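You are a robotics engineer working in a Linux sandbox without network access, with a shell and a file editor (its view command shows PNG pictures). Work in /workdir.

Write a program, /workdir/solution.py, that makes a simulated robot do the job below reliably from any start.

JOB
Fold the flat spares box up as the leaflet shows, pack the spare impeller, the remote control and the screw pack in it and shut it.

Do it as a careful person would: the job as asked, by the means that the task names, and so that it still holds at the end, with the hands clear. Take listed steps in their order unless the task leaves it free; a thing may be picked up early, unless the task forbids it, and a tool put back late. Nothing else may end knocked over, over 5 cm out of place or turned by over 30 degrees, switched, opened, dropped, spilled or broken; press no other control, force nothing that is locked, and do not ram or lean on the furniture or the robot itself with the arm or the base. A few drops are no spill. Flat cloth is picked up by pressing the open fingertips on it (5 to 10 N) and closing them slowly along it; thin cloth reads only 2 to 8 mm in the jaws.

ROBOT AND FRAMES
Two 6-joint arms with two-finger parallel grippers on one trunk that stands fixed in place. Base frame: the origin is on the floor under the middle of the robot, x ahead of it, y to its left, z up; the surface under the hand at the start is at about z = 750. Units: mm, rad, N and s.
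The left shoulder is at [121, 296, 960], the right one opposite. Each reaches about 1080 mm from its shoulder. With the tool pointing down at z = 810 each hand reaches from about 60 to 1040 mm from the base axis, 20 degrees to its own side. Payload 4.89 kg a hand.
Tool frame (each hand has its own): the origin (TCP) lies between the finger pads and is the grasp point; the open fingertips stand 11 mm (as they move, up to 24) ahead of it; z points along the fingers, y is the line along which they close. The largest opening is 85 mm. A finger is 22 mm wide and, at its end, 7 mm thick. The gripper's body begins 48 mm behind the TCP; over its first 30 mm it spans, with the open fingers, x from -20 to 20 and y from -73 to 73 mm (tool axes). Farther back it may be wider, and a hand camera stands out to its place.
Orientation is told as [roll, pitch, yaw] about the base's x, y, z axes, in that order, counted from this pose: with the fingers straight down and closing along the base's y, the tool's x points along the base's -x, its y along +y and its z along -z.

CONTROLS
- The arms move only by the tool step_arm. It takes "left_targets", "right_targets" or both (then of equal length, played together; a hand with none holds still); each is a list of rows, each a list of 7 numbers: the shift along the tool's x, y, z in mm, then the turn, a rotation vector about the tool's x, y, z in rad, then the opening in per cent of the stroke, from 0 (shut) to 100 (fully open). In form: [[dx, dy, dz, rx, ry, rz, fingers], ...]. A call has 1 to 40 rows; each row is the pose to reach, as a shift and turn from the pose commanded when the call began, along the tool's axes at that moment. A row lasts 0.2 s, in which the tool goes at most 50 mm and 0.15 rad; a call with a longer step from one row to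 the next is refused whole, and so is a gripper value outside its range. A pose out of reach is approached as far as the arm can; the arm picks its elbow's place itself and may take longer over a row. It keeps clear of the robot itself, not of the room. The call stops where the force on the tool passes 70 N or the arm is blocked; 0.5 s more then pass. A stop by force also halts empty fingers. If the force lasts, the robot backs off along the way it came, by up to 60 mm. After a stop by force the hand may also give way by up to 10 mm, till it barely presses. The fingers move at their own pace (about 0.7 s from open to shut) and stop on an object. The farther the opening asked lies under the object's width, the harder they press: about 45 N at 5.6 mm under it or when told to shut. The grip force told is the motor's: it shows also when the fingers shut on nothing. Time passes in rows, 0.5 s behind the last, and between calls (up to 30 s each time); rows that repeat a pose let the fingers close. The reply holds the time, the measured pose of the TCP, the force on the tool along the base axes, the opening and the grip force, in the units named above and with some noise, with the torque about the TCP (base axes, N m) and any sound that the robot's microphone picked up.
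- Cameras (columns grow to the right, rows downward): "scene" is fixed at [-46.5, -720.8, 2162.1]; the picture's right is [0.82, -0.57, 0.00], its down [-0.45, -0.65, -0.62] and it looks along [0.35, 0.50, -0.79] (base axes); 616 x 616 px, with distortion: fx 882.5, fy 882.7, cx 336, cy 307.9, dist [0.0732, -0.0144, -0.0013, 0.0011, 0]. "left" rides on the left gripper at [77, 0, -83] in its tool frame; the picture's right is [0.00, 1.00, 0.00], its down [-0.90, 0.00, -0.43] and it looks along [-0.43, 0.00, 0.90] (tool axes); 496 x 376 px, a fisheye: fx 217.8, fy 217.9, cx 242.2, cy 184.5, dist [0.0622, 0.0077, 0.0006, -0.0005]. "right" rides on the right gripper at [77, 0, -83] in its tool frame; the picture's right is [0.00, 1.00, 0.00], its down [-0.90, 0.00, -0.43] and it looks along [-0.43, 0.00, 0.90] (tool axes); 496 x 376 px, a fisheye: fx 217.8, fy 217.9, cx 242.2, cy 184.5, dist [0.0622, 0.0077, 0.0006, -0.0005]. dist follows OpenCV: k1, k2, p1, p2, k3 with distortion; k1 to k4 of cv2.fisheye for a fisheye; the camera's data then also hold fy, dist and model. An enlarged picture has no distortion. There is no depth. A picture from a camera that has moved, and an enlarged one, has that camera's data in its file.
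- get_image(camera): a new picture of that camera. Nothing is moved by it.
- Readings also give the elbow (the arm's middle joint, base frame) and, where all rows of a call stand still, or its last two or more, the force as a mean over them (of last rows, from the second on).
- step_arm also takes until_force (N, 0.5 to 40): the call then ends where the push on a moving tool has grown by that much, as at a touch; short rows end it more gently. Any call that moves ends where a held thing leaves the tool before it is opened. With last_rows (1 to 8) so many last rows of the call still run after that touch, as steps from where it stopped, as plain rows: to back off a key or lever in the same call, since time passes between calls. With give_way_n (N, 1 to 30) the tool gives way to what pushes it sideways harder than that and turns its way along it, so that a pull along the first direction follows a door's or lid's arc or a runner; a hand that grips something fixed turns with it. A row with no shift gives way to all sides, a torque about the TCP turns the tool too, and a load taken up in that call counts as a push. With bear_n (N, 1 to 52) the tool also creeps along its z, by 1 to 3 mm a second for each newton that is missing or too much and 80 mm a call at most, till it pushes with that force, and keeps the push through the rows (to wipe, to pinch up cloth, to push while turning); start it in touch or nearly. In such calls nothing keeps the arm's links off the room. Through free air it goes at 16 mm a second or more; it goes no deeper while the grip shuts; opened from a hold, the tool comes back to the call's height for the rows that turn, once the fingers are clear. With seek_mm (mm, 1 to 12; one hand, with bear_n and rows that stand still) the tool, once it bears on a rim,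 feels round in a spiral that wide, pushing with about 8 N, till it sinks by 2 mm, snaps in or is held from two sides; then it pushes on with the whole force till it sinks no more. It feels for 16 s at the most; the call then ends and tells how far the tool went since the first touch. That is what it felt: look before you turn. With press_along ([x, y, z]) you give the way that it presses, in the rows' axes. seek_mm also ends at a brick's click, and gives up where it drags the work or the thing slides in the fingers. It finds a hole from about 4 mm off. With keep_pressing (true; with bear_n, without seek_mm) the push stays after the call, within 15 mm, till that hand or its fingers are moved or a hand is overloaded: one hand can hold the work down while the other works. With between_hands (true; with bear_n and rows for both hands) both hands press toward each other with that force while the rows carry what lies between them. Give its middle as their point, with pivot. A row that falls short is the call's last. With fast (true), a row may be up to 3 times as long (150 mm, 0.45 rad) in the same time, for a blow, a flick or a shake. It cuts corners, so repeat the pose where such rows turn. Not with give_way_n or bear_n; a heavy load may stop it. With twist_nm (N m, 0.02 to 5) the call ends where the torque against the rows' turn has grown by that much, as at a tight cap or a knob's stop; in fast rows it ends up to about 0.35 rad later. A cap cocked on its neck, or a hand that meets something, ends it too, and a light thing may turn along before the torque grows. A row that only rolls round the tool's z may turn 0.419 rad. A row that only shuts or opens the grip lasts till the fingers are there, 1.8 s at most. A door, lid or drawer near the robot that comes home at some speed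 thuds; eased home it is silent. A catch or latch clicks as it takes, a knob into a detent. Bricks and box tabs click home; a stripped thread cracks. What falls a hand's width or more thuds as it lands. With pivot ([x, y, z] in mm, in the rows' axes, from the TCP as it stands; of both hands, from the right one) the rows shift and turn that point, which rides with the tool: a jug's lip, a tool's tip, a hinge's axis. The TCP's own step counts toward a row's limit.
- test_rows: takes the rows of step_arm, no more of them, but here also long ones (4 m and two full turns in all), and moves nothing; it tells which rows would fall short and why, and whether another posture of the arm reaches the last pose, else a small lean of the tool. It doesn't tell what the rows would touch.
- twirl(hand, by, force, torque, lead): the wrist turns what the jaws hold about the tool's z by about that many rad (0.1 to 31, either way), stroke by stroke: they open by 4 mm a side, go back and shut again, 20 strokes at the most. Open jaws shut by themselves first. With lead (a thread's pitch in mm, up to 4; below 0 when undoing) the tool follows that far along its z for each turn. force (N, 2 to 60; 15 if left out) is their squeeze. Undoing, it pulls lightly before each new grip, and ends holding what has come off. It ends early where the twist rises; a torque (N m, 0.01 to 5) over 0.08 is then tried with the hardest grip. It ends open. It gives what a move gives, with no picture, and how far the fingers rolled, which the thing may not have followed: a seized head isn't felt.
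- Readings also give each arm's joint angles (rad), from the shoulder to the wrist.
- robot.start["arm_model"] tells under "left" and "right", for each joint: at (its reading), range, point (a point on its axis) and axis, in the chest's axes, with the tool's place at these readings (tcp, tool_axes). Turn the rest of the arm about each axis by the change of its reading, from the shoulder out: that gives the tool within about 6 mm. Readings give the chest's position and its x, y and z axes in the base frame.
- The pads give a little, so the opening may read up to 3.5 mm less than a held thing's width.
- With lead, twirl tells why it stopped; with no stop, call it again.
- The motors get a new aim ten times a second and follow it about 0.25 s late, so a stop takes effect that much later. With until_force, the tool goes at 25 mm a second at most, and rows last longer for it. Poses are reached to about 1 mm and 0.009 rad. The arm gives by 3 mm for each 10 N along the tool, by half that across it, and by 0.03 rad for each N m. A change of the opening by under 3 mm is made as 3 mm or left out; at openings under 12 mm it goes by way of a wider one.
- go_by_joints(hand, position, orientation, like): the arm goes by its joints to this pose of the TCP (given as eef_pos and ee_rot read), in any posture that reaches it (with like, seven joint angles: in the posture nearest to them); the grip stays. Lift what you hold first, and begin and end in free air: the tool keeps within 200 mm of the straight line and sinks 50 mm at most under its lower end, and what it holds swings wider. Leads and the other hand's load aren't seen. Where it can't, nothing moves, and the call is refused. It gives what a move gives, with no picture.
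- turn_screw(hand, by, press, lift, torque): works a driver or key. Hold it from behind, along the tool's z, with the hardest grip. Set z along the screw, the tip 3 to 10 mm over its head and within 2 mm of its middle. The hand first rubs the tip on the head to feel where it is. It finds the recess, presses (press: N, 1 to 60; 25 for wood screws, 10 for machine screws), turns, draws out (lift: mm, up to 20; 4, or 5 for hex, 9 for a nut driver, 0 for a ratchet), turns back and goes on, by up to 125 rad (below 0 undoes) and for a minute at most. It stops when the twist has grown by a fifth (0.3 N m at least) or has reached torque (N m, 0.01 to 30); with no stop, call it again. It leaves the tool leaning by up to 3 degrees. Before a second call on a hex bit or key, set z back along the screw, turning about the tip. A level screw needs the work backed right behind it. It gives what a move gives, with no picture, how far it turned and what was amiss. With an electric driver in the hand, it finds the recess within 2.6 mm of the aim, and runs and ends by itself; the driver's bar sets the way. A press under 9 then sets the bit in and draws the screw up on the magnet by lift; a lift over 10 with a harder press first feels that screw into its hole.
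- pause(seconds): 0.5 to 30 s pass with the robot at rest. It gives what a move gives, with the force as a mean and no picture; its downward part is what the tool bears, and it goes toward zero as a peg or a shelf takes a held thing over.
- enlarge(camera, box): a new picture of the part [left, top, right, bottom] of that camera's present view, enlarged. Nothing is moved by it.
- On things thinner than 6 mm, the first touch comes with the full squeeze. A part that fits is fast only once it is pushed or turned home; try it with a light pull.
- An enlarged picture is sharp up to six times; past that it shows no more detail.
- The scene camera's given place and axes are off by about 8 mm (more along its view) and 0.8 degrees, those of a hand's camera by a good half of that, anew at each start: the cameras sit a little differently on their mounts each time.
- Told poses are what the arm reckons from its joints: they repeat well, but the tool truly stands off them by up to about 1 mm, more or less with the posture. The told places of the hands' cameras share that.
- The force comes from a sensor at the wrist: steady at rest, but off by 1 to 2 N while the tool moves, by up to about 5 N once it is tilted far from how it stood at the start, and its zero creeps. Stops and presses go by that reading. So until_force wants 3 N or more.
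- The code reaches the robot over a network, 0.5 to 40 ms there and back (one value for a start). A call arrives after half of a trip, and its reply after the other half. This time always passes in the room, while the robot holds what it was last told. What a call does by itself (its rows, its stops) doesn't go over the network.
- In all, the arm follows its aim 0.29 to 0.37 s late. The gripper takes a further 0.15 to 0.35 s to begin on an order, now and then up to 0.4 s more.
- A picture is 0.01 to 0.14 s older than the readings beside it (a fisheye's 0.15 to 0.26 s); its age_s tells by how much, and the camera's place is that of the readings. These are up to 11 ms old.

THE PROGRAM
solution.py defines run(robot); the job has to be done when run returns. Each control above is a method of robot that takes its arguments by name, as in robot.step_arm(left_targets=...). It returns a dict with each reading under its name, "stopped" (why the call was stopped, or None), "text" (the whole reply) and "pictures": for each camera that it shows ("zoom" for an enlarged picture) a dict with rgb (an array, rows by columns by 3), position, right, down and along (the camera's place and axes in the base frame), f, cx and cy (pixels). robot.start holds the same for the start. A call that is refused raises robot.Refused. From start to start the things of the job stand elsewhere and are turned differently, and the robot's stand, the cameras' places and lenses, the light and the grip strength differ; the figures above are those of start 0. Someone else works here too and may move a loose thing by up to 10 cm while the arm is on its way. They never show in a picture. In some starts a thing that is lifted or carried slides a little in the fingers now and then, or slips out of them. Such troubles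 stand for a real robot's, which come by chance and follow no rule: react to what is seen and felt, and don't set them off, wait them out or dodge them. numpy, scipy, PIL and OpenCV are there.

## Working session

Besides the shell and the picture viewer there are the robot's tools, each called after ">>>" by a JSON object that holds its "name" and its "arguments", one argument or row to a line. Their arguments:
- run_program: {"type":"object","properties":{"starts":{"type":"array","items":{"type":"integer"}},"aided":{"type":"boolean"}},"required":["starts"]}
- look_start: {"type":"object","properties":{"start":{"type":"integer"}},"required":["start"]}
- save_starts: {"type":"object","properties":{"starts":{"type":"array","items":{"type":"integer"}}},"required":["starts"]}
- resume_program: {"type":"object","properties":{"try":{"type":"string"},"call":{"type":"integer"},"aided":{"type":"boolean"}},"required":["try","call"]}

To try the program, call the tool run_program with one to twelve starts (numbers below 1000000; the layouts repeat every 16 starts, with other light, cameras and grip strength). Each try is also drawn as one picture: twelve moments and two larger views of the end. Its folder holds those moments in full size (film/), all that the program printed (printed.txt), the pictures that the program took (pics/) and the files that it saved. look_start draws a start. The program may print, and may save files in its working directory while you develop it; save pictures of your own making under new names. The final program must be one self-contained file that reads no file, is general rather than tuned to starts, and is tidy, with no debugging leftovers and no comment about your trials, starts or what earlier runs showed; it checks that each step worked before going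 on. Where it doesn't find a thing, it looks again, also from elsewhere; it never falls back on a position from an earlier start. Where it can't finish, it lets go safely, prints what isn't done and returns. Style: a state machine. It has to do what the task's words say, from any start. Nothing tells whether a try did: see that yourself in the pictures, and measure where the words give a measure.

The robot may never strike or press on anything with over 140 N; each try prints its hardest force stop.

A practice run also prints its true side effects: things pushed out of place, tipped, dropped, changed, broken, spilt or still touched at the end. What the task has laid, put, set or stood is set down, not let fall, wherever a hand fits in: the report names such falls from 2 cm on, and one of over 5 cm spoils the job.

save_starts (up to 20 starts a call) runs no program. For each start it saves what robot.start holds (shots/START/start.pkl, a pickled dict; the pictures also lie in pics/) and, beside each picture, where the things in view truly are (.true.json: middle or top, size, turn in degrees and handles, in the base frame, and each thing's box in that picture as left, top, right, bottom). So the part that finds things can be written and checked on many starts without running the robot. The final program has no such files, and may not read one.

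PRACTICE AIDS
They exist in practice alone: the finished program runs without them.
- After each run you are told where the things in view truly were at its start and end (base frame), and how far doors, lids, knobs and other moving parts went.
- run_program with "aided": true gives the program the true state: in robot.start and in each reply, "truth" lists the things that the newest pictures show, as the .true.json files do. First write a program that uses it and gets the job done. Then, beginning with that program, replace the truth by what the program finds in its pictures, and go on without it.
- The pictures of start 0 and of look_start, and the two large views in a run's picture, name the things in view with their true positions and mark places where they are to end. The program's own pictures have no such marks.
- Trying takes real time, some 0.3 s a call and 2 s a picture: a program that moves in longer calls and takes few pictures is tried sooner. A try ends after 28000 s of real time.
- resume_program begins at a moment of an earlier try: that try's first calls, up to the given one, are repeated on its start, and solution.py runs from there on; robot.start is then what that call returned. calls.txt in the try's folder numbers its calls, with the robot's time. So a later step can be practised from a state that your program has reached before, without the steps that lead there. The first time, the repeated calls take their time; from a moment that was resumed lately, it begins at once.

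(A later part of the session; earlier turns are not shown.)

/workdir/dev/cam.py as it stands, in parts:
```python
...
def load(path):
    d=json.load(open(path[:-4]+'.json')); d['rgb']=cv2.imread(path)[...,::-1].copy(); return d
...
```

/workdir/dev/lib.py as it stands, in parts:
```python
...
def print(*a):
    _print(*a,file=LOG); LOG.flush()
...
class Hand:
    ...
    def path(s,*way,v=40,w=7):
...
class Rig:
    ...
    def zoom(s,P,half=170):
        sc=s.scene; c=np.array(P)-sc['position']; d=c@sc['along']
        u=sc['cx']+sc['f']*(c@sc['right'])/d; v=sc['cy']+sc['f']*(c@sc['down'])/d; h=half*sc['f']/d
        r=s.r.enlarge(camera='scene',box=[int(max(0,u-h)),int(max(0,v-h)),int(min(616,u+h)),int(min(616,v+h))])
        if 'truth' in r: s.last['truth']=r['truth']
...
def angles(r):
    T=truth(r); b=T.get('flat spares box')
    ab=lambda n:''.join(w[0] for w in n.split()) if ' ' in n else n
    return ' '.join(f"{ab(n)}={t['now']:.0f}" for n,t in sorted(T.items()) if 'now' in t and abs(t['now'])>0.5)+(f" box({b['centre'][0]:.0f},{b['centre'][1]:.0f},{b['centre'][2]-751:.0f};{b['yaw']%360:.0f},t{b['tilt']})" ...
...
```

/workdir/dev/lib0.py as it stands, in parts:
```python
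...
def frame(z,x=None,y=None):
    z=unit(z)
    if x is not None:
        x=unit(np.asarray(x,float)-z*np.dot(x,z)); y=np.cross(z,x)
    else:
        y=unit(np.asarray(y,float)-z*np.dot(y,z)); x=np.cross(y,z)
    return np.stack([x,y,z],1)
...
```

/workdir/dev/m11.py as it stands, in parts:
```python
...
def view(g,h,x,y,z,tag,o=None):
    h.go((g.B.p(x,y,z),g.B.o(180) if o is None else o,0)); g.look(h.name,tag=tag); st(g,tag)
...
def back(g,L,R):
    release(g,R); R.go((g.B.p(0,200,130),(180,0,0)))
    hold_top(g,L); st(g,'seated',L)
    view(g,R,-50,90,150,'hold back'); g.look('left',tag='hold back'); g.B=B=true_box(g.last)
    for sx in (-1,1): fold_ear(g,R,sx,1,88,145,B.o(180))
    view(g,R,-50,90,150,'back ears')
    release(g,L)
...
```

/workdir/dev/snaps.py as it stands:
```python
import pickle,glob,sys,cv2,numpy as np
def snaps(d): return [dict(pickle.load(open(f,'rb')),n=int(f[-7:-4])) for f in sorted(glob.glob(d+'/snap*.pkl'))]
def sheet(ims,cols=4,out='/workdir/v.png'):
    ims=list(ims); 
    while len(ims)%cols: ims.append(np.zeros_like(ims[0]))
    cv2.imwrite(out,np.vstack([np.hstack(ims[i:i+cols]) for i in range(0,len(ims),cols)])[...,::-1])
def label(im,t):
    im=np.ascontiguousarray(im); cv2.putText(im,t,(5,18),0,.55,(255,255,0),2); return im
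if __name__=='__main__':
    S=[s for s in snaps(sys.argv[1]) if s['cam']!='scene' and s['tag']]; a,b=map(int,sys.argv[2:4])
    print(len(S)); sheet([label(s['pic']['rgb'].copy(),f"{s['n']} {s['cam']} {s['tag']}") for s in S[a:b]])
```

View /workdir/v.png

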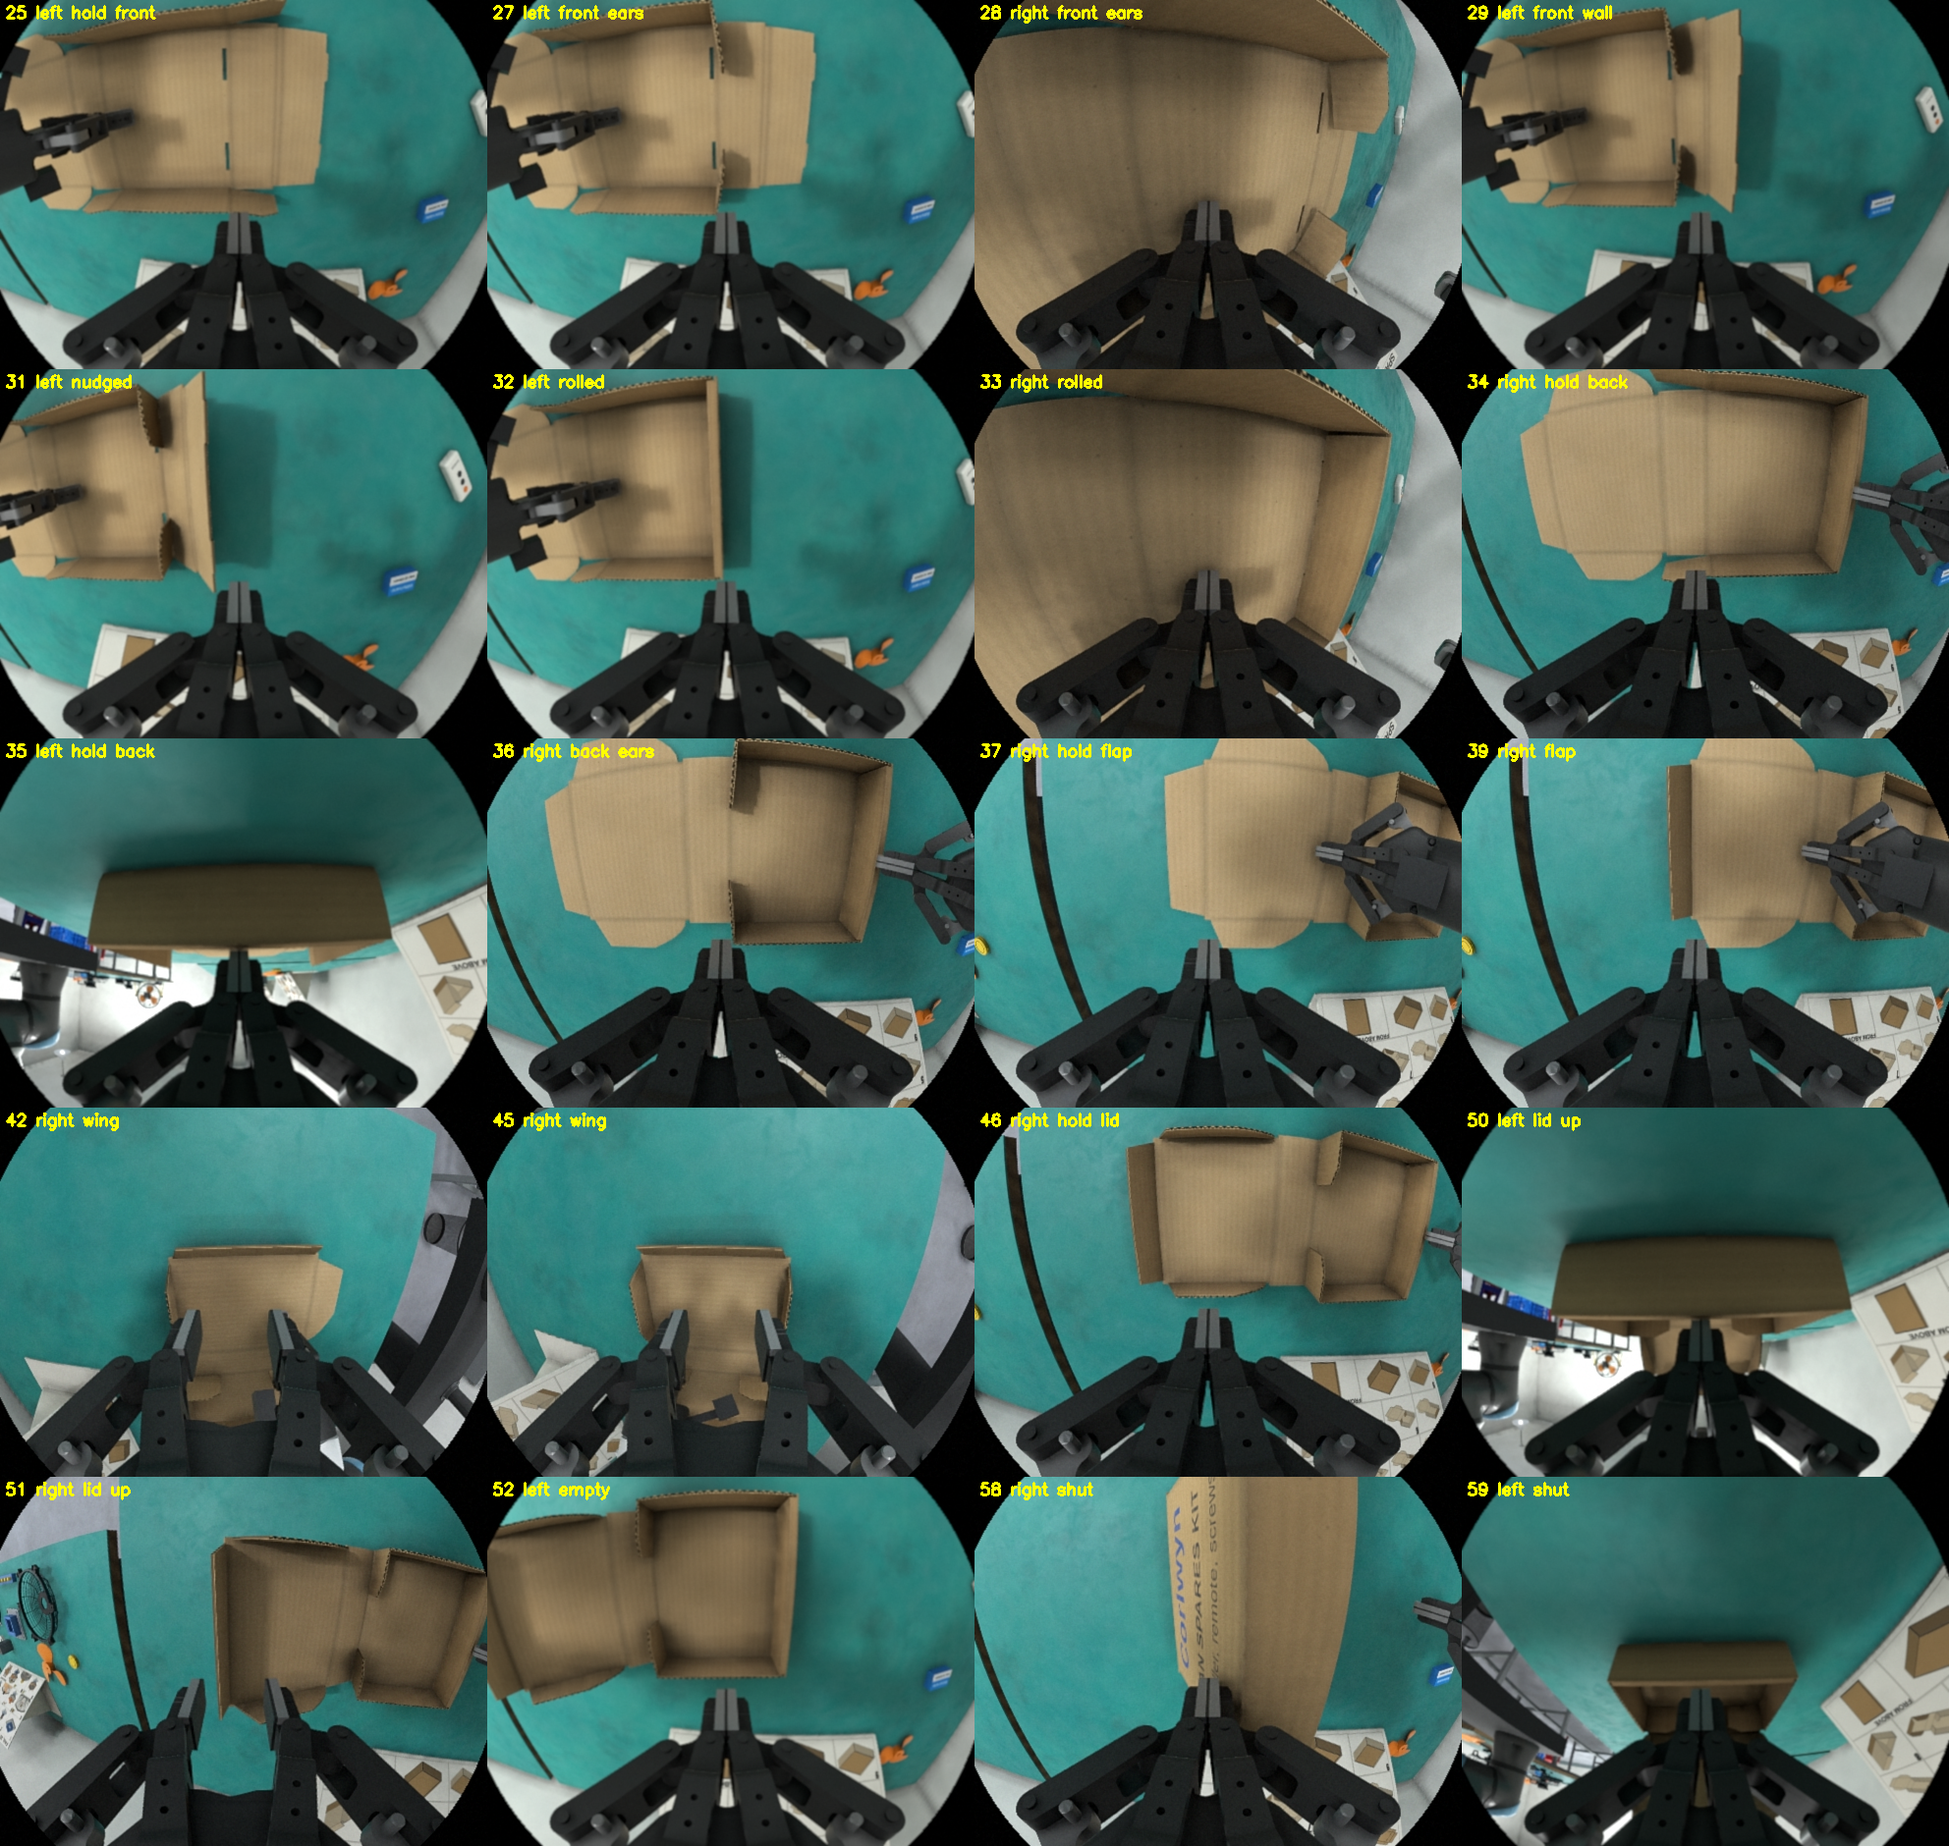

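```bash
mkdir -p /workdir/src && cd /workdir && cat > src/a_model.py <<'E'
"""Fold the flat spares box, pack the three spares in it and shut it.

The job is a state machine (class Job) that follows the leaflet. The hand cameras match a
hinged model of the card to its outline on the green table; that gives the box's place and
the angle of each fold, so that every state can check its work. One hand holds the card
down while the other creases it, well past the right angle because card springs back.

Units are mm, N, s and degrees. The box frame has its origin on the table under the middle
of the floor, y toward the lid and z up.
"""
import math

import cv2
import numpy as np
from scipy import ndimage
from scipy.optimize import least_squares
from scipy.spatial.transform import Rotation

TABLE_Z = 750.0
UP = np.array([0.0, 0.0, 1.0])


class Trouble(Exception):
    """A step has not worked."""


def sind(angle):
    return np.sin(np.radians(angle))


def cosd(angle):
    return np.cos(np.radians(angle))


def polar(angle):
    return np.array([cosd(angle), sind(angle)])


def spin(angle):
    """Matrix of a turn about the vertical."""
    c, s = polar(angle)
    return np.array([[c, -s, 0], [s, c, 0], [0, 0, 1]])


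def tween(keys, steps):
    """So many even steps from each key to the next."""
    keys = np.array(keys, float)
    return [a + (b - a) * i / steps for a, b in zip(keys, keys[1:]) for i in range(1, steps + 1)]


# ---------------------------------------------------------------- the box

CARD = 3.0                      # thickness
HALF_X, HALF_Y = 101.5, 81.5    # floor, from its middle to the creases
WALL, WALL_TOP, INNER = 53.2, 6.6, 51.4
LID, FLAP, WING = 153.1, 44.2, 45.0
LID_X, EAR_Y = 97.0, 78.3
FLAP_Y = HALF_Y + WALL + LID
BLANK_MIDDLE = 68.0             # y of the middle of the flat blank
FAR, NEAR = -1, 1               # signs of x once the blank is lined up
SIDE_NAME = {FAR: 'left', NEAR: 'right'}


def strip(y0, half0, y1, half1):
    return [(-half0, y0), (half0, y0), (half1, y1), (-half1, y1)]


def panel_table():
    """Per panel: its parent, a point of its crease, the way it points when flat, its outline."""
    panels = {
        'floor': (None, (0, 0), (0, 1), strip(-81.5, 101.5, 81.5, 101.5)),
        'front wall': ('floor', (0, -81.5), (0, -1), strip(-81.5, 102.7, -134.7, 102.7)),
        'wall top': ('front wall', (0, -134.7), (0, -1), strip(-134.7, 102.7, -141.3, 102.7)),
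        'inner wall': ('wall top', (0, -141.3), (0, -1), strip(-141.3, 98.5, -194, 95.7)),
        'back wall': ('floor', (0, 81.5), (0, 1), strip(81.5, 101.5, 134.7, 101.5)),
        'lid': ('back wall', (0, 134.7), (0, 1), strip(134.7, 97, 287.8, 97)),
        'lid flap': ('lid', (0, 287.8), (0, 1), strip(287.8, 92, 332, 80.5)),
    }
    side = np.array([(101.5, -78.3), (154.7, -78.3), (154.7, 78.3), (101.5, 78.3)])
    ear = np.array([(104.5, 78.3), (152.7, 78.3), (152.7, 118), (142.5, 138), (104.5, 138)])
    wing = np.array([(97, 140.5), (107.5, 143), (115.5, 149), (125.5, 161.5), (134, 175),
                     (142, 190), (142, 263), (97, 281)])
    for sx, name in SIDE_NAME.items():
        panels[f'{name} side'] = ('floor', (sx * HALF_X, 0), (sx, 0), side * (sx, 1))
        panels[f'{name} lid wing'] = ('lid', (sx * LID_X, 0), (sx, 0), wing * (sx, 1))
        for sy, end in ((-1, 'front'), (1, 'back')):
            panels[f'{name} {end} ear'] = (f'{name} side', (0, sy * EAR_Y), (0, sy), ear * (sx, sy))
    return panels


PANELS = panel_table()


class Box:
    """The box's place on the table and the angle of each crease."""

    def __init__(self, x, y, yaw, angles=()):
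        self.place = np.array([x, y, yaw], float)
        self.angles = {**dict.fromkeys(PANELS, 0.0), **dict(angles)}
        self.origin, self.yaw, self.axes = np.array([x, y, TABLE_Z]), yaw, spin(yaw)

    def bent(self, angles):
        return Box(*self.place, {**self.angles, **angles})

    def point(self, x, y, z):
        return self.origin + self.axes @ (x, y, z)

    def way(self, x, y, z):
        return self.axes @ (x, y, z)

    def local(self, point):
        return (point - self.origin) @ self.axes

    def stance(self, heading, lean_x=0.0, lean_y=0.0):
        """A hand's stance (see attitude), given for the lined-up box and turned along with it."""
        return np.array([heading + self.yaw - 180, *self.way(lean_x, lean_y, 0)[:2]])

    def corners(self):
        """Per panel, the corners of both its faces in the base frame."""
        frames, corners = {None: (self.axes, self.origin)}, {}
        for name, (parent, crease, way, outline) in PANELS.items():
            axes, origin = frames[parent]
            if self.angles[name]:
                axis = np.array([way[1], -way[0], 0]) * math.radians(self.angles[name])
                turn, pivot = Rotation.from_rotvec(axis).as_matrix(), np.array([*crease, CARD / 2])
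                axes, origin = axes @ turn, origin + axes @ (pivot - turn @ pivot)
            frames[name] = axes, origin
            corners[name] = np.array([(x, y, z) for z in (0, CARD) for x, y in outline]) @ axes.T + origin
        return corners


E
cat > src/b_vision.py <<'E'
# ---------------------------------------------------------------- seeing

class Grid:
    """Square cells on the table; rows run along y and columns along x."""

    def __init__(self, low, high, cell):
        self.low, self.cell = np.array(low[:2], float), cell
        self.points = np.dstack(np.meshgrid(np.arange(low[0], high[0], cell), np.arange(low[1], high[1], cell)))
        self.shape = self.points.shape[:2]

    @classmethod
    def around(cls, point, radius, cell):
        return cls(np.subtract(point[:2], radius), np.add(point[:2], radius + cell / 2), cell)

    def fill(self, polygons):
        mask = np.zeros(self.shape, np.uint8)
        for polygon in polygons:
            cv2.fillPoly(mask, [np.int32(np.round((polygon - self.low) / self.cell * 16))], 1, shift=4)
        return mask

    def read(self, values, points):
        where = np.moveaxis((points[..., :2] - self.low) / self.cell, -1, 0)[::-1]
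        return ndimage.map_coordinates(values, where, order=1, mode='nearest')


class View:
    """A hand camera's picture. mount is that camera's error: three shifts and three turns."""

    def __init__(self, picture, mount):
        self.data, self.mount = picture, mount
        self.told_axes = np.column_stack([picture[key] for key in ('right', 'down', 'along')])
        self.rgb = cv2.GaussianBlur(np.float32(picture['rgb']), (0, 0), 0.7)
        r, g, b = cv2.split(self.rgb)
        total = r + g + b + 20
        self.green = ((g - r) / total > 0.1) & (b < 1.22 * g)
        self.card = (r > g) & ((r - b) / total > 0.07)

    @property
    def eye(self):
        return self.data['position'] + self.told_axes @ self.mount[:3]

    def pixels(self, points):
        axes = self.told_axes @ Rotation.from_rotvec(np.radians(self.mount[3:])).as_matrix()
        ray = (points - self.eye) @ axes
        aside = np.hypot(ray[..., 0], ray[..., 1]) + 1e-9
        angle = np.arctan2(aside, ray[..., 2])
        angle = angle * np.polyval([*self.data['dist'][::-1], 1], angle ** 2)
        focal, centre = (self.data['f'], self.data['fy']), (self.data['cx'], self.data['cy'])
        return ray[..., :2] * (angle / aside)[..., None] * focal + centre

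    @staticmethod
    def sample(image, pixels):
        return cv2.remap(np.float32(image), np.float32(pixels), None, cv2.INTER_LINEAR)

    def from_above(self, image, grid, height=0.0):
        """The image as it would lie on a level plane at that height over the table."""
        return self.sample(image, self.pixels(np.dstack([grid.points, np.full(grid.shape, TABLE_Z + height)])))

    def shadow(self, points):
        """The places on the table that these points hide from the camera."""
        eye = self.eye
        drop = np.maximum(eye[2] - points[:, 2:], 10)
        return eye[:2] + (points[:, :2] - eye[:2]) * (eye[2] - TABLE_Z) / drop

    def box_shadows(self, box):
        return [cv2.convexHull(np.float32(self.shadow(c)))[:, 0] for c in box.corners().values()]

    def card_map(self, grid):
        return self.from_above(np.float32(self.card) - self.green, grid)


def best_match(evidence, grid, polygons, angles, rim):
    """Best place of a shape in a map that is +1 on its colour and -1 on the background.

    Returns the score (2 at the most), the place of the shape's origin and its turn.
    """
    radius = math.ceil((max(np.hypot(*p.T).max() for p in polygons) + rim) / grid.cell)
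    patch = Grid.around((0, 0), radius * grid.cell, grid.cell)
    padded = np.pad(np.float32(evidence), radius)
    best = (-np.inf, None, None)
    for angle in angles:
        inside = patch.fill([p @ spin(angle)[:2, :2].T for p in polygons])
        ring = (cv2.distanceTransform(1 - inside, cv2.DIST_L2, 3) * grid.cell <= rim) & (inside == 0)
        scores = cv2.matchTemplate(padded, np.float32(inside / inside.sum() - ring / ring.sum()), cv2.TM_CCORR)
        _, score, _, (column, row) = cv2.minMaxLoc(scores)
        if score > best[0]:
            best = (score, grid.points[row, column], angle)
    return best


def search_box(views, box, turns, radius):
    """Coarse place of the box, folded as it is, within a radius of the place given."""
    grid = Grid.around(box.origin, radius + 300, 4)
    evidence = np.clip(sum(view.card_map(grid) for view in views), -1, 1)
    shape = [p - box.origin[:2] for p in views[0].box_shadows(box)]
    score, place, turn = best_match(evidence, grid, shape, turns, 16)
    return Box(*place, (box.yaw + turn) % 360, box.angles), score


def outline_points(view, box, margin):
    """Points of the box's outline, each as two corners and the share of the way between them."""
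    corners = np.concatenate(list(box.corners().values()))
    flat = view.shadow(corners)
    ends = np.cumsum([0] + [2 * len(panel[3]) for panel in PANELS.values()])
    hulls = [a + cv2.convexHull(np.float32(flat[a:b]), returnPoints=False)[:, 0] for a, b in zip(ends, ends[1:])]
    rows = []
    for hull in hulls:
        for i, j in zip(hull, np.roll(hull, -1)):
            count = int(np.linalg.norm(corners[j] - corners[i]) / 4)
            rows += [(i, j, k / count) for k in range(1, count)]
    first, second, share = (np.array(column) for column in zip(*rows))
    edge = flat[second] - flat[first]
    outward = edge[:, ::-1] * (1, -1) / (np.hypot(*edge.T)[:, None] + 1e-9)
    spots = flat[first] + edge * share[:, None]
    probes = spots + outward * np.array([0.5, margin / 2, margin])[:, None, None]
    hidden = np.zeros(len(spots), bool)
    for hull in hulls:
        sides = np.roll(flat[hull], -1, 0) - flat[hull]
        offset = probes[:, :, None] - flat[hull]
        hidden |= (sides[:, 0] * offset[..., 1] >= sides[:, 1] * offset[..., 0]).all(2).any(0)
    return first[~hidden], second[~hidden], share[~hidden, None]


class Outline:
    """The box's expected outline in one view, paired with the card's edge as found there."""

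    def __init__(self, view, box, reach):
        self.view = view
        self.first, self.second, self.share = outline_points(view, box, reach + 4)
        corners = np.concatenate(list(box.corners().values()))
        pixels = self.expected(corners)
        along = self.expected(corners, 0.01) - pixels
        self.normals = along[:, ::-1] * (-1, 1) / (np.hypot(*along.T)[:, None] + 1e-9)
        offsets = np.arange(-reach - 3, reach + 3.1, 0.5)
        scan = pixels[:, None] + self.normals[:, None] * offsets[:, None]
        green, card = view.sample(view.green, scan), view.sample(view.card, scan)
        level = view.sample(view.rgb[..., 1] - view.rgb[..., 0], scan)
        crossing = (card[:, :-12] > 0.5) & (green[:, 12:] > 0.5)
        slope = (level[:, 8:-4] - level[:, 4:-8]) * crossing
        peak = np.clip(slope.argmax(1), 1, slope.shape[1] - 2)
        before, top, after = (slope[np.arange(len(peak)), peak + k] for k in (-1, 0, 1))
        self.found = (before > 0) & (after > 0) & (top >= np.maximum(before, after))
        shift = offsets[6 + peak] + 0.25 * (after - before) / np.maximum(2 * top - before - after, 1e-6)
        self.edge = pixels + self.normals * shift[:, None]
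        self.clear = (np.maximum(green, card)[:, [0, -1]] > 0.5).all(1)

    def expected(self, corners, further=0.0):
        a, b = corners[self.first], corners[self.second]
        return self.view.pixels(a + (b - a) * (self.share + further))

    def misfit(self, corners):
        """Distances in pixels between the expected outline and the edge found."""
        return ((self.edge - self.expected(corners)) * self.normals).sum(1)[self.found]


def fit_box(views, box, mounts=(), reaches=(8, 4, 2)):
    """Refine the box's place, its creased angles and the given camera mounts.

    Returns the box and the share of its outline in sight that agrees with the pictures.
    """
    creased = [name for name, angle in box.angles.items() if angle]
    prior = np.concatenate([box.place, [box.angles[name] for name in creased], np.zeros(6 * len(mounts))])
    spread = np.array([10, 10, 3] + [1.5] * len(creased) + [5, 5, 5, 0.5, 0.5, 0.5] * len(mounts))

    def adopt(values):
        for mount, part in zip(mounts, values[3 + len(creased):].reshape(-1, 6)):
            mount[:] = part
        return Box(*values[:3], zip(creased, values[3:]))

    def misfits(values):
        corners = np.concatenate(list(adopt(values).corners().values()))
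        return np.concatenate([outline.misfit(corners) for outline in outlines])

    values = np.concatenate([prior[:3 + len(creased)], *mounts])
    for reach in reaches:
        outlines = [Outline(view, adopt(values), reach) for view in views]
        values = least_squares(lambda v: np.append(misfits(v), (v - prior) / spread), values,
                               loss='soft_l1', f_scale=reach / 4, max_nfev=8).x
    in_sight = sum((outline.clear | outline.found).sum() for outline in outlines)
    agreement = (np.abs(misfits(values)) < 1.5).sum() / max(in_sight, 80)
    return adopt(values), agreement


def likeliest(view, box, guesses):
    """Of several guesses at some creases' angles, the one that covers the card seen best."""
    grid = Grid.around(box.point(0, BLANK_MIDDLE, 0), 450, 1.5)
    evidence = view.card_map(grid)
    return max(guesses, key=lambda guess: (evidence * grid.fill(view.box_shadows(box.bent(guess)))).sum())


E
cat > dev/tv.py <<'E'
import sys,time; sys.path.insert(0,'/workdir/dev')
from snaps import *
np.set_printoptions(precision=2,suppress=True,linewidth=170)
import glob
exec(''.join(open(f).read() for f in sorted(glob.glob('/workdir/src/[ab]_*.py'))))
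def tbox(T):
    b=T['flat spares box']; return Box(*b['centre'][:2],b['yaw']%360,{n:(t['now'] if abs(t['now'])>.7 else 0) for n,t in T.items() if 'now' in t})
def draw(v,box,tag=''):
    o=Outline(v,box,2); im=cv2.resize(v.data['rgb'],None,fx=2,fy=2,interpolation=cv2.INTER_CUBIC)
    c=np.concatenate(list(box.corners().values()))
    for p,f,cl in zip(o.expected(c),o.found,o.clear): cv2.circle(im,tuple(np.int32(np.round(p*2+.5))),1,(255,255,0) if f else (255,0,0) if cl else (0,0,255),-1)
    return label(im,tag)
E
cat > dev/t1.py <<'E'
exec(open('/workdir/dev/tv.py').read())
S=[s for s in snaps(sys.argv[1]) if s['cam']!='scene']
M={'left':np.zeros(6),'right':np.zeros(6)}
V=[View(s['pic'],M[s['cam']]) for s in S if s['tag'] in('start','cal')]
t=time.time(); b,sc=search_box(V[:2],Box(650,50,0),range(0,360,4),300); print(b.place,sc,time.time()-t)
t=time.time(); b,ag=fit_box(V,b,list(M.values()),(12,8,4,2,2)); print(b.place,ag,M,time.time()-t)
T=[s for s in S if s['tag']=='cal'][-1]['truth']; print(tbox(T).place,{n:t['pivot'] for n,t in T.items() if 'pivot' in t})
for v in V:
    o=Outline(v,b,2); m=o.misfit(np.concatenate(list(b.corners().values()))); print(len(m),m.mean().round(2),m.std().round(2))
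ab=lambda n:''.join(w[0] for w in n.split())
for s in S:
    if s['tag'] in('start','cal'): continue
    tb=tbox(s['truth']); v=View(s['pic'],M[s['cam']]); t=time.time()
    if v.eye[2]<950: continue
    b,ag=fit_box([v],Box(*(tb.place+[2,-2,1]),tb.angles))
    print(s['n'],s['cam'],s['tag'],b.place-tb.place,f'{ag:.2f} {time.time()-t:.1f}s',' '.join(f'{ab(n)}{b.angles[n]-a:+.1f}' for n,a in tb.angles.items() if a and abs(b.angles[n]-a)>1))
E
python3 dev/t1.py runs/042_start4
```

```text
[566.  62. 180.] 1.8647085428237915 0.2236337661743164
[565.81  65.09 178.5 ] 0.9922178988326849 {'left': array([ 1.18, -2.6 , -4.2 , -0.24, -0.33,  0.47]), 'right': array([ 3.33,  3.4 ,  0.46,  0.23, -0.21,  0.05])} 0.9807558059692383
[567.  65. 178.] {'lid': [563.0, -70.0, 751.0], 'back wall': [564.0, -17.0, 751.0], 'right lid wing': [464.0, -144.0, 751.0], 'right back ear': [436.0, -10.0, 751.0], 'left lid wing': [658.0, -149.0, 751.0], 'inner wall': [570.0, 206.0, 751.0], 'lid flap': [559.0, -223.0, 751.0], 'left back ear': [693.0, -17.0, 751.0], 'wall top': [570.0, 200.0, 751.0], 'front wall': [569.0, 147.0, 751.0], 'right side': [465.0, 68.0, 751.0], 'left side': [668.0, 62.0, 751.0], 'left front ear': [697.0, 140.0, 751.0], 'right front ear': [440.0, 147.0, 751.0]}
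277 -0.03 0.35
353 0.06 0.26
279 0.03 0.41
292 0.03 0.3
214 -0.0 0.26
323 0.03 0.29
303 0.1 0.32
213 0.15 0.24
218 0.02 0.21
333 0.03 0.4
12 left  [-1.33  0.23  0.49] 0.97 0.1s 
13 right  [-1.02 -0.36  0.49] 0.98 0.1s 
15 left  [-1.68 -0.18 -0.04] 1.00 0.1s 
16 right  [-0.84 -0.02  0.04] 0.99 0.1s 
18 right hold side [-0.94 -0.79 -0.01] 1.00 0.1s 
19 right side [-0.33 -0.39 -0.18] 1.00 0.1s 
22 right hold side [-1.13 -0.4  -0.2 ] 0.99 0.1s 
23 right side [-0.59 -0.27  0.14] 1.00 0.1s 
25 left hold front [-0.28 -0.05  0.21] 0.96 0.1s ls+1.1 rs+1.1
27 left front ears [-0.52 -0.22  0.41] 0.95 0.1s rs+1.1
29 left front wall [-0.19  0.03  0.44] 0.95 0.1s ls+1.2
31 left nudged [-0.06  0.31  0.43] 0.98 0.1s 
32 left rolled [-0.28  0.79 -0.29] 0.99 0.1s 
34 right hold back [-0.06  0.66 -0.28] 1.00 0.1s 
36 right back ears [-0.74  0.8  -0.36] 1.00 0.1s 
37 right hold flap [-0.77  0.1  -0.3 ] 1.00 0.1s 
39 right flap [-0.71  0.53 -0.32] 0.99 0.1s 
41 right hold wing [-0.74 -0.34 -0.32] 0.99 0.1s 
42 right wing [-0.96 -0.97 -0.34] 0.99 0.1s lf+1.0
44 right hold wing [-0.92 -0.85 -0.24] 0.98 0.1s 
45 right wing [-0.41 -0.88 -0.17] 0.99 0.1s 
46 right hold lid [-0.31  0.03 -0.18] 1.00 0.1s 
51 right lid up [-1.61  1.24 -0.44] 0.72 0.2s lf+15.5 rs+1.3
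52 left empty [-0.53  1.28 -0.33] 1.00 0.2s ls+1.2
57 right  [-0.11  0.22 -0.45] 0.89 0.2s rs-1.6
58 right shut [-0.19  1.13 -0.33] 0.97 0.2s 
```

```bash
cd /workdir
cat > dev/t2.py <<'E'
exec(open('/workdir/dev/tv.py').read())
import json
for s in range(16):
    d=pickle.load(open(f'shots/{s}/start.pkl','rb')); T={}
    for c in ('scene','left','right'):
        for t in json.load(open(f'shots/{s}/pics/000_{c}.true.json'))['things']: T[t['name']]=t
    M={'left':np.zeros(6),'right':np.zeros(6)}
    V=[View(d['pictures'][c],M[c]) for c in M]
    b,sc=search_box(V,Box(650,50,0),range(0,360,4),300); tb=tbox({'flat spares box':T['flat spares box']})
    b2,sc2=search_box(V,b,range(168,193,4),100)
    b3,ag=fit_box(V,b,list(M.values()),(12,8,4,2,2))
    out=[]
    for v in V:
        f=lambda m:'%3d,%3d,%3d'%tuple(np.median(v.rgb[m],0)) if m.sum()>3 else '-'
        r,g,bl=cv2.split(v.rgb); out+=['G',f(v.green),'C',f(v.card)]
    v=V[0]; r,g,bl=cv2.split(v.rgb)
    def near(n,rad):
        m=np.zeros(r.shape,np.uint8); cv2.circle(m,tuple(np.int32(v.pixels(np.array(T[n]['centre'])))),rad,1,-1); return m>0
    rem=near('remote control',14); o=near('spare impeller',20)&(r>1.4*g); p=near('screw pack',14)&(bl>1.2*g)
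    w=rem&(r>np.percentile(r[rem],70))
    print(s,np.round(b.place-tb.place),f'{sc:.2f}/{sc2:.2f}',np.round(b3.place-tb.place),f'{ag:.2f}',*out,'O',f(o),'B',f(p),'W',f(w))
E
python3 dev/t2.py
```

```text
0 [  1. -10.  -1.] 1.66/1.34 [ 2. -5. -0.] 0.97 G  25, 77, 75 C 109, 96, 72 G  41,115,113 C 147,132,100 O 102, 59, 25 B  28, 73,119 W 121,128,126
1 [0. 4. 1.] 1.92/1.51 [3. 1. 0.] 0.98 G  45,113,110 C 167,142,107 G  56,135,128 C 175,148,108 O 183,105, 48 B  47,131,202 W 212,211,205
2 [ 7. -3.  0.] 1.81/1.41 [ 1. -2. -0.] 0.98 G  35, 95, 89 C 147,127, 93 G  50,118,109 C 156,130, 93 O 121, 68, 29 B  41, 94,125 W 132,134,126
3 [-1. -4.  0.] 1.88/1.52 [-0. -3.  0.] 0.98 G  49,117,107 C 170,139,100 G  52,130,124 C 164,142,106 O 176, 98, 40 B  46,125,183 W 208,199,184
4 [-1. -3.  2.] 1.87/1.55 [-1. -2.  1.] 0.99 G  43,114,107 C 152,130, 95 G  50,128,123 C 154,135,101 O 165, 97, 42 B  57,124,174 W 185,186,177
5 [-2. -4. -2.] 1.84/1.55 [-4. -2. -0.] 0.97 G  46,126,124 C 152,135,103 G  53,147,145 C 174,158,123 O 181,110, 47 B  33,106,164 W 190,201,198
6 [-1.  1.  0.] 1.89/1.47 [-0. -2. -0.] 0.98 G  38,100, 97 C 136,117, 88 G  54,128,122 C 154,128, 94 O 137, 79, 37 B  55,118,180 W 169,175,170
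7 [-4. -6.  1.] 1.64/1.32 [ 2. -4.  0.] 1.00 G  43,110, 99 C 154,132, 93 G  52,130,116 C 180,149,103 O 150, 83, 32 B  48,118,175 W 161,161,148
8 [-5. -5.  0.] 1.74/1.34 [-4. -4. -0.] 0.99 G  41,104, 90 C 145,119, 80 G  50,123,107 C 145,124, 83 O 155, 86, 32 B  35, 93,133 W 173,168,147
9 [-1.  2.  1.] 1.83/1.53 [-2.  1.  1.] 0.99 G  48,122,116 C 183,155,115 G  72,163,157 C 205,172,130 O 199,115, 48 B  51,121,157 W 205,203,195
10 [ 7. -3. -2.] 1.61/1.32 [1. 0. 0.] 0.98 G  46,115,102 C 186,155,108 G  59,144,134 C 182,156,114 O 189,106, 43 B  64,135,182 W 209,199,179
11 [1. 3. 1.] 1.79/1.49 [ 1. -1. -0.] 0.99 G  39,100, 91 C 143,123, 88 G  43,107, 98 C 143,121, 86 O 157, 92, 39 B  34,108,168 W 181,183,171
12 [-1.  0.  1.] 1.46/1.25 [-3.  1.  0.] 0.99 G  45,108, 94 C 175,142, 96 G  57,139,125 C 172,147,103 O 196,108, 39 B  42,110,150 W 159,152,133
13 [ 6. -2.  0.] 1.60/1.36 [ 2. -1. -0.] 0.99 G  37,100, 94 C 168,142,107 G  60,148,141 C 189,163,123 O 179,102, 42 B  32, 98,150 W 163,162,152
14 [-9.  4. -1.] 1.69/1.29 [-5.  2.  0.] 0.99 G  33, 91, 82 C 119, 99, 69 G  57,138,127 C 166,142,100 O 129, 71, 29 B  18, 36, 57 W 132,133,122
15 [ 6. -3. -1.] 1.81/1.43 [ 1. -2.  0.] 0.98 G  40, 99, 93 C 155,131, 95 G  49,124,118 C 147,132, 97 O 164, 94, 37 B  42,108,164 W 155,154,146
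```

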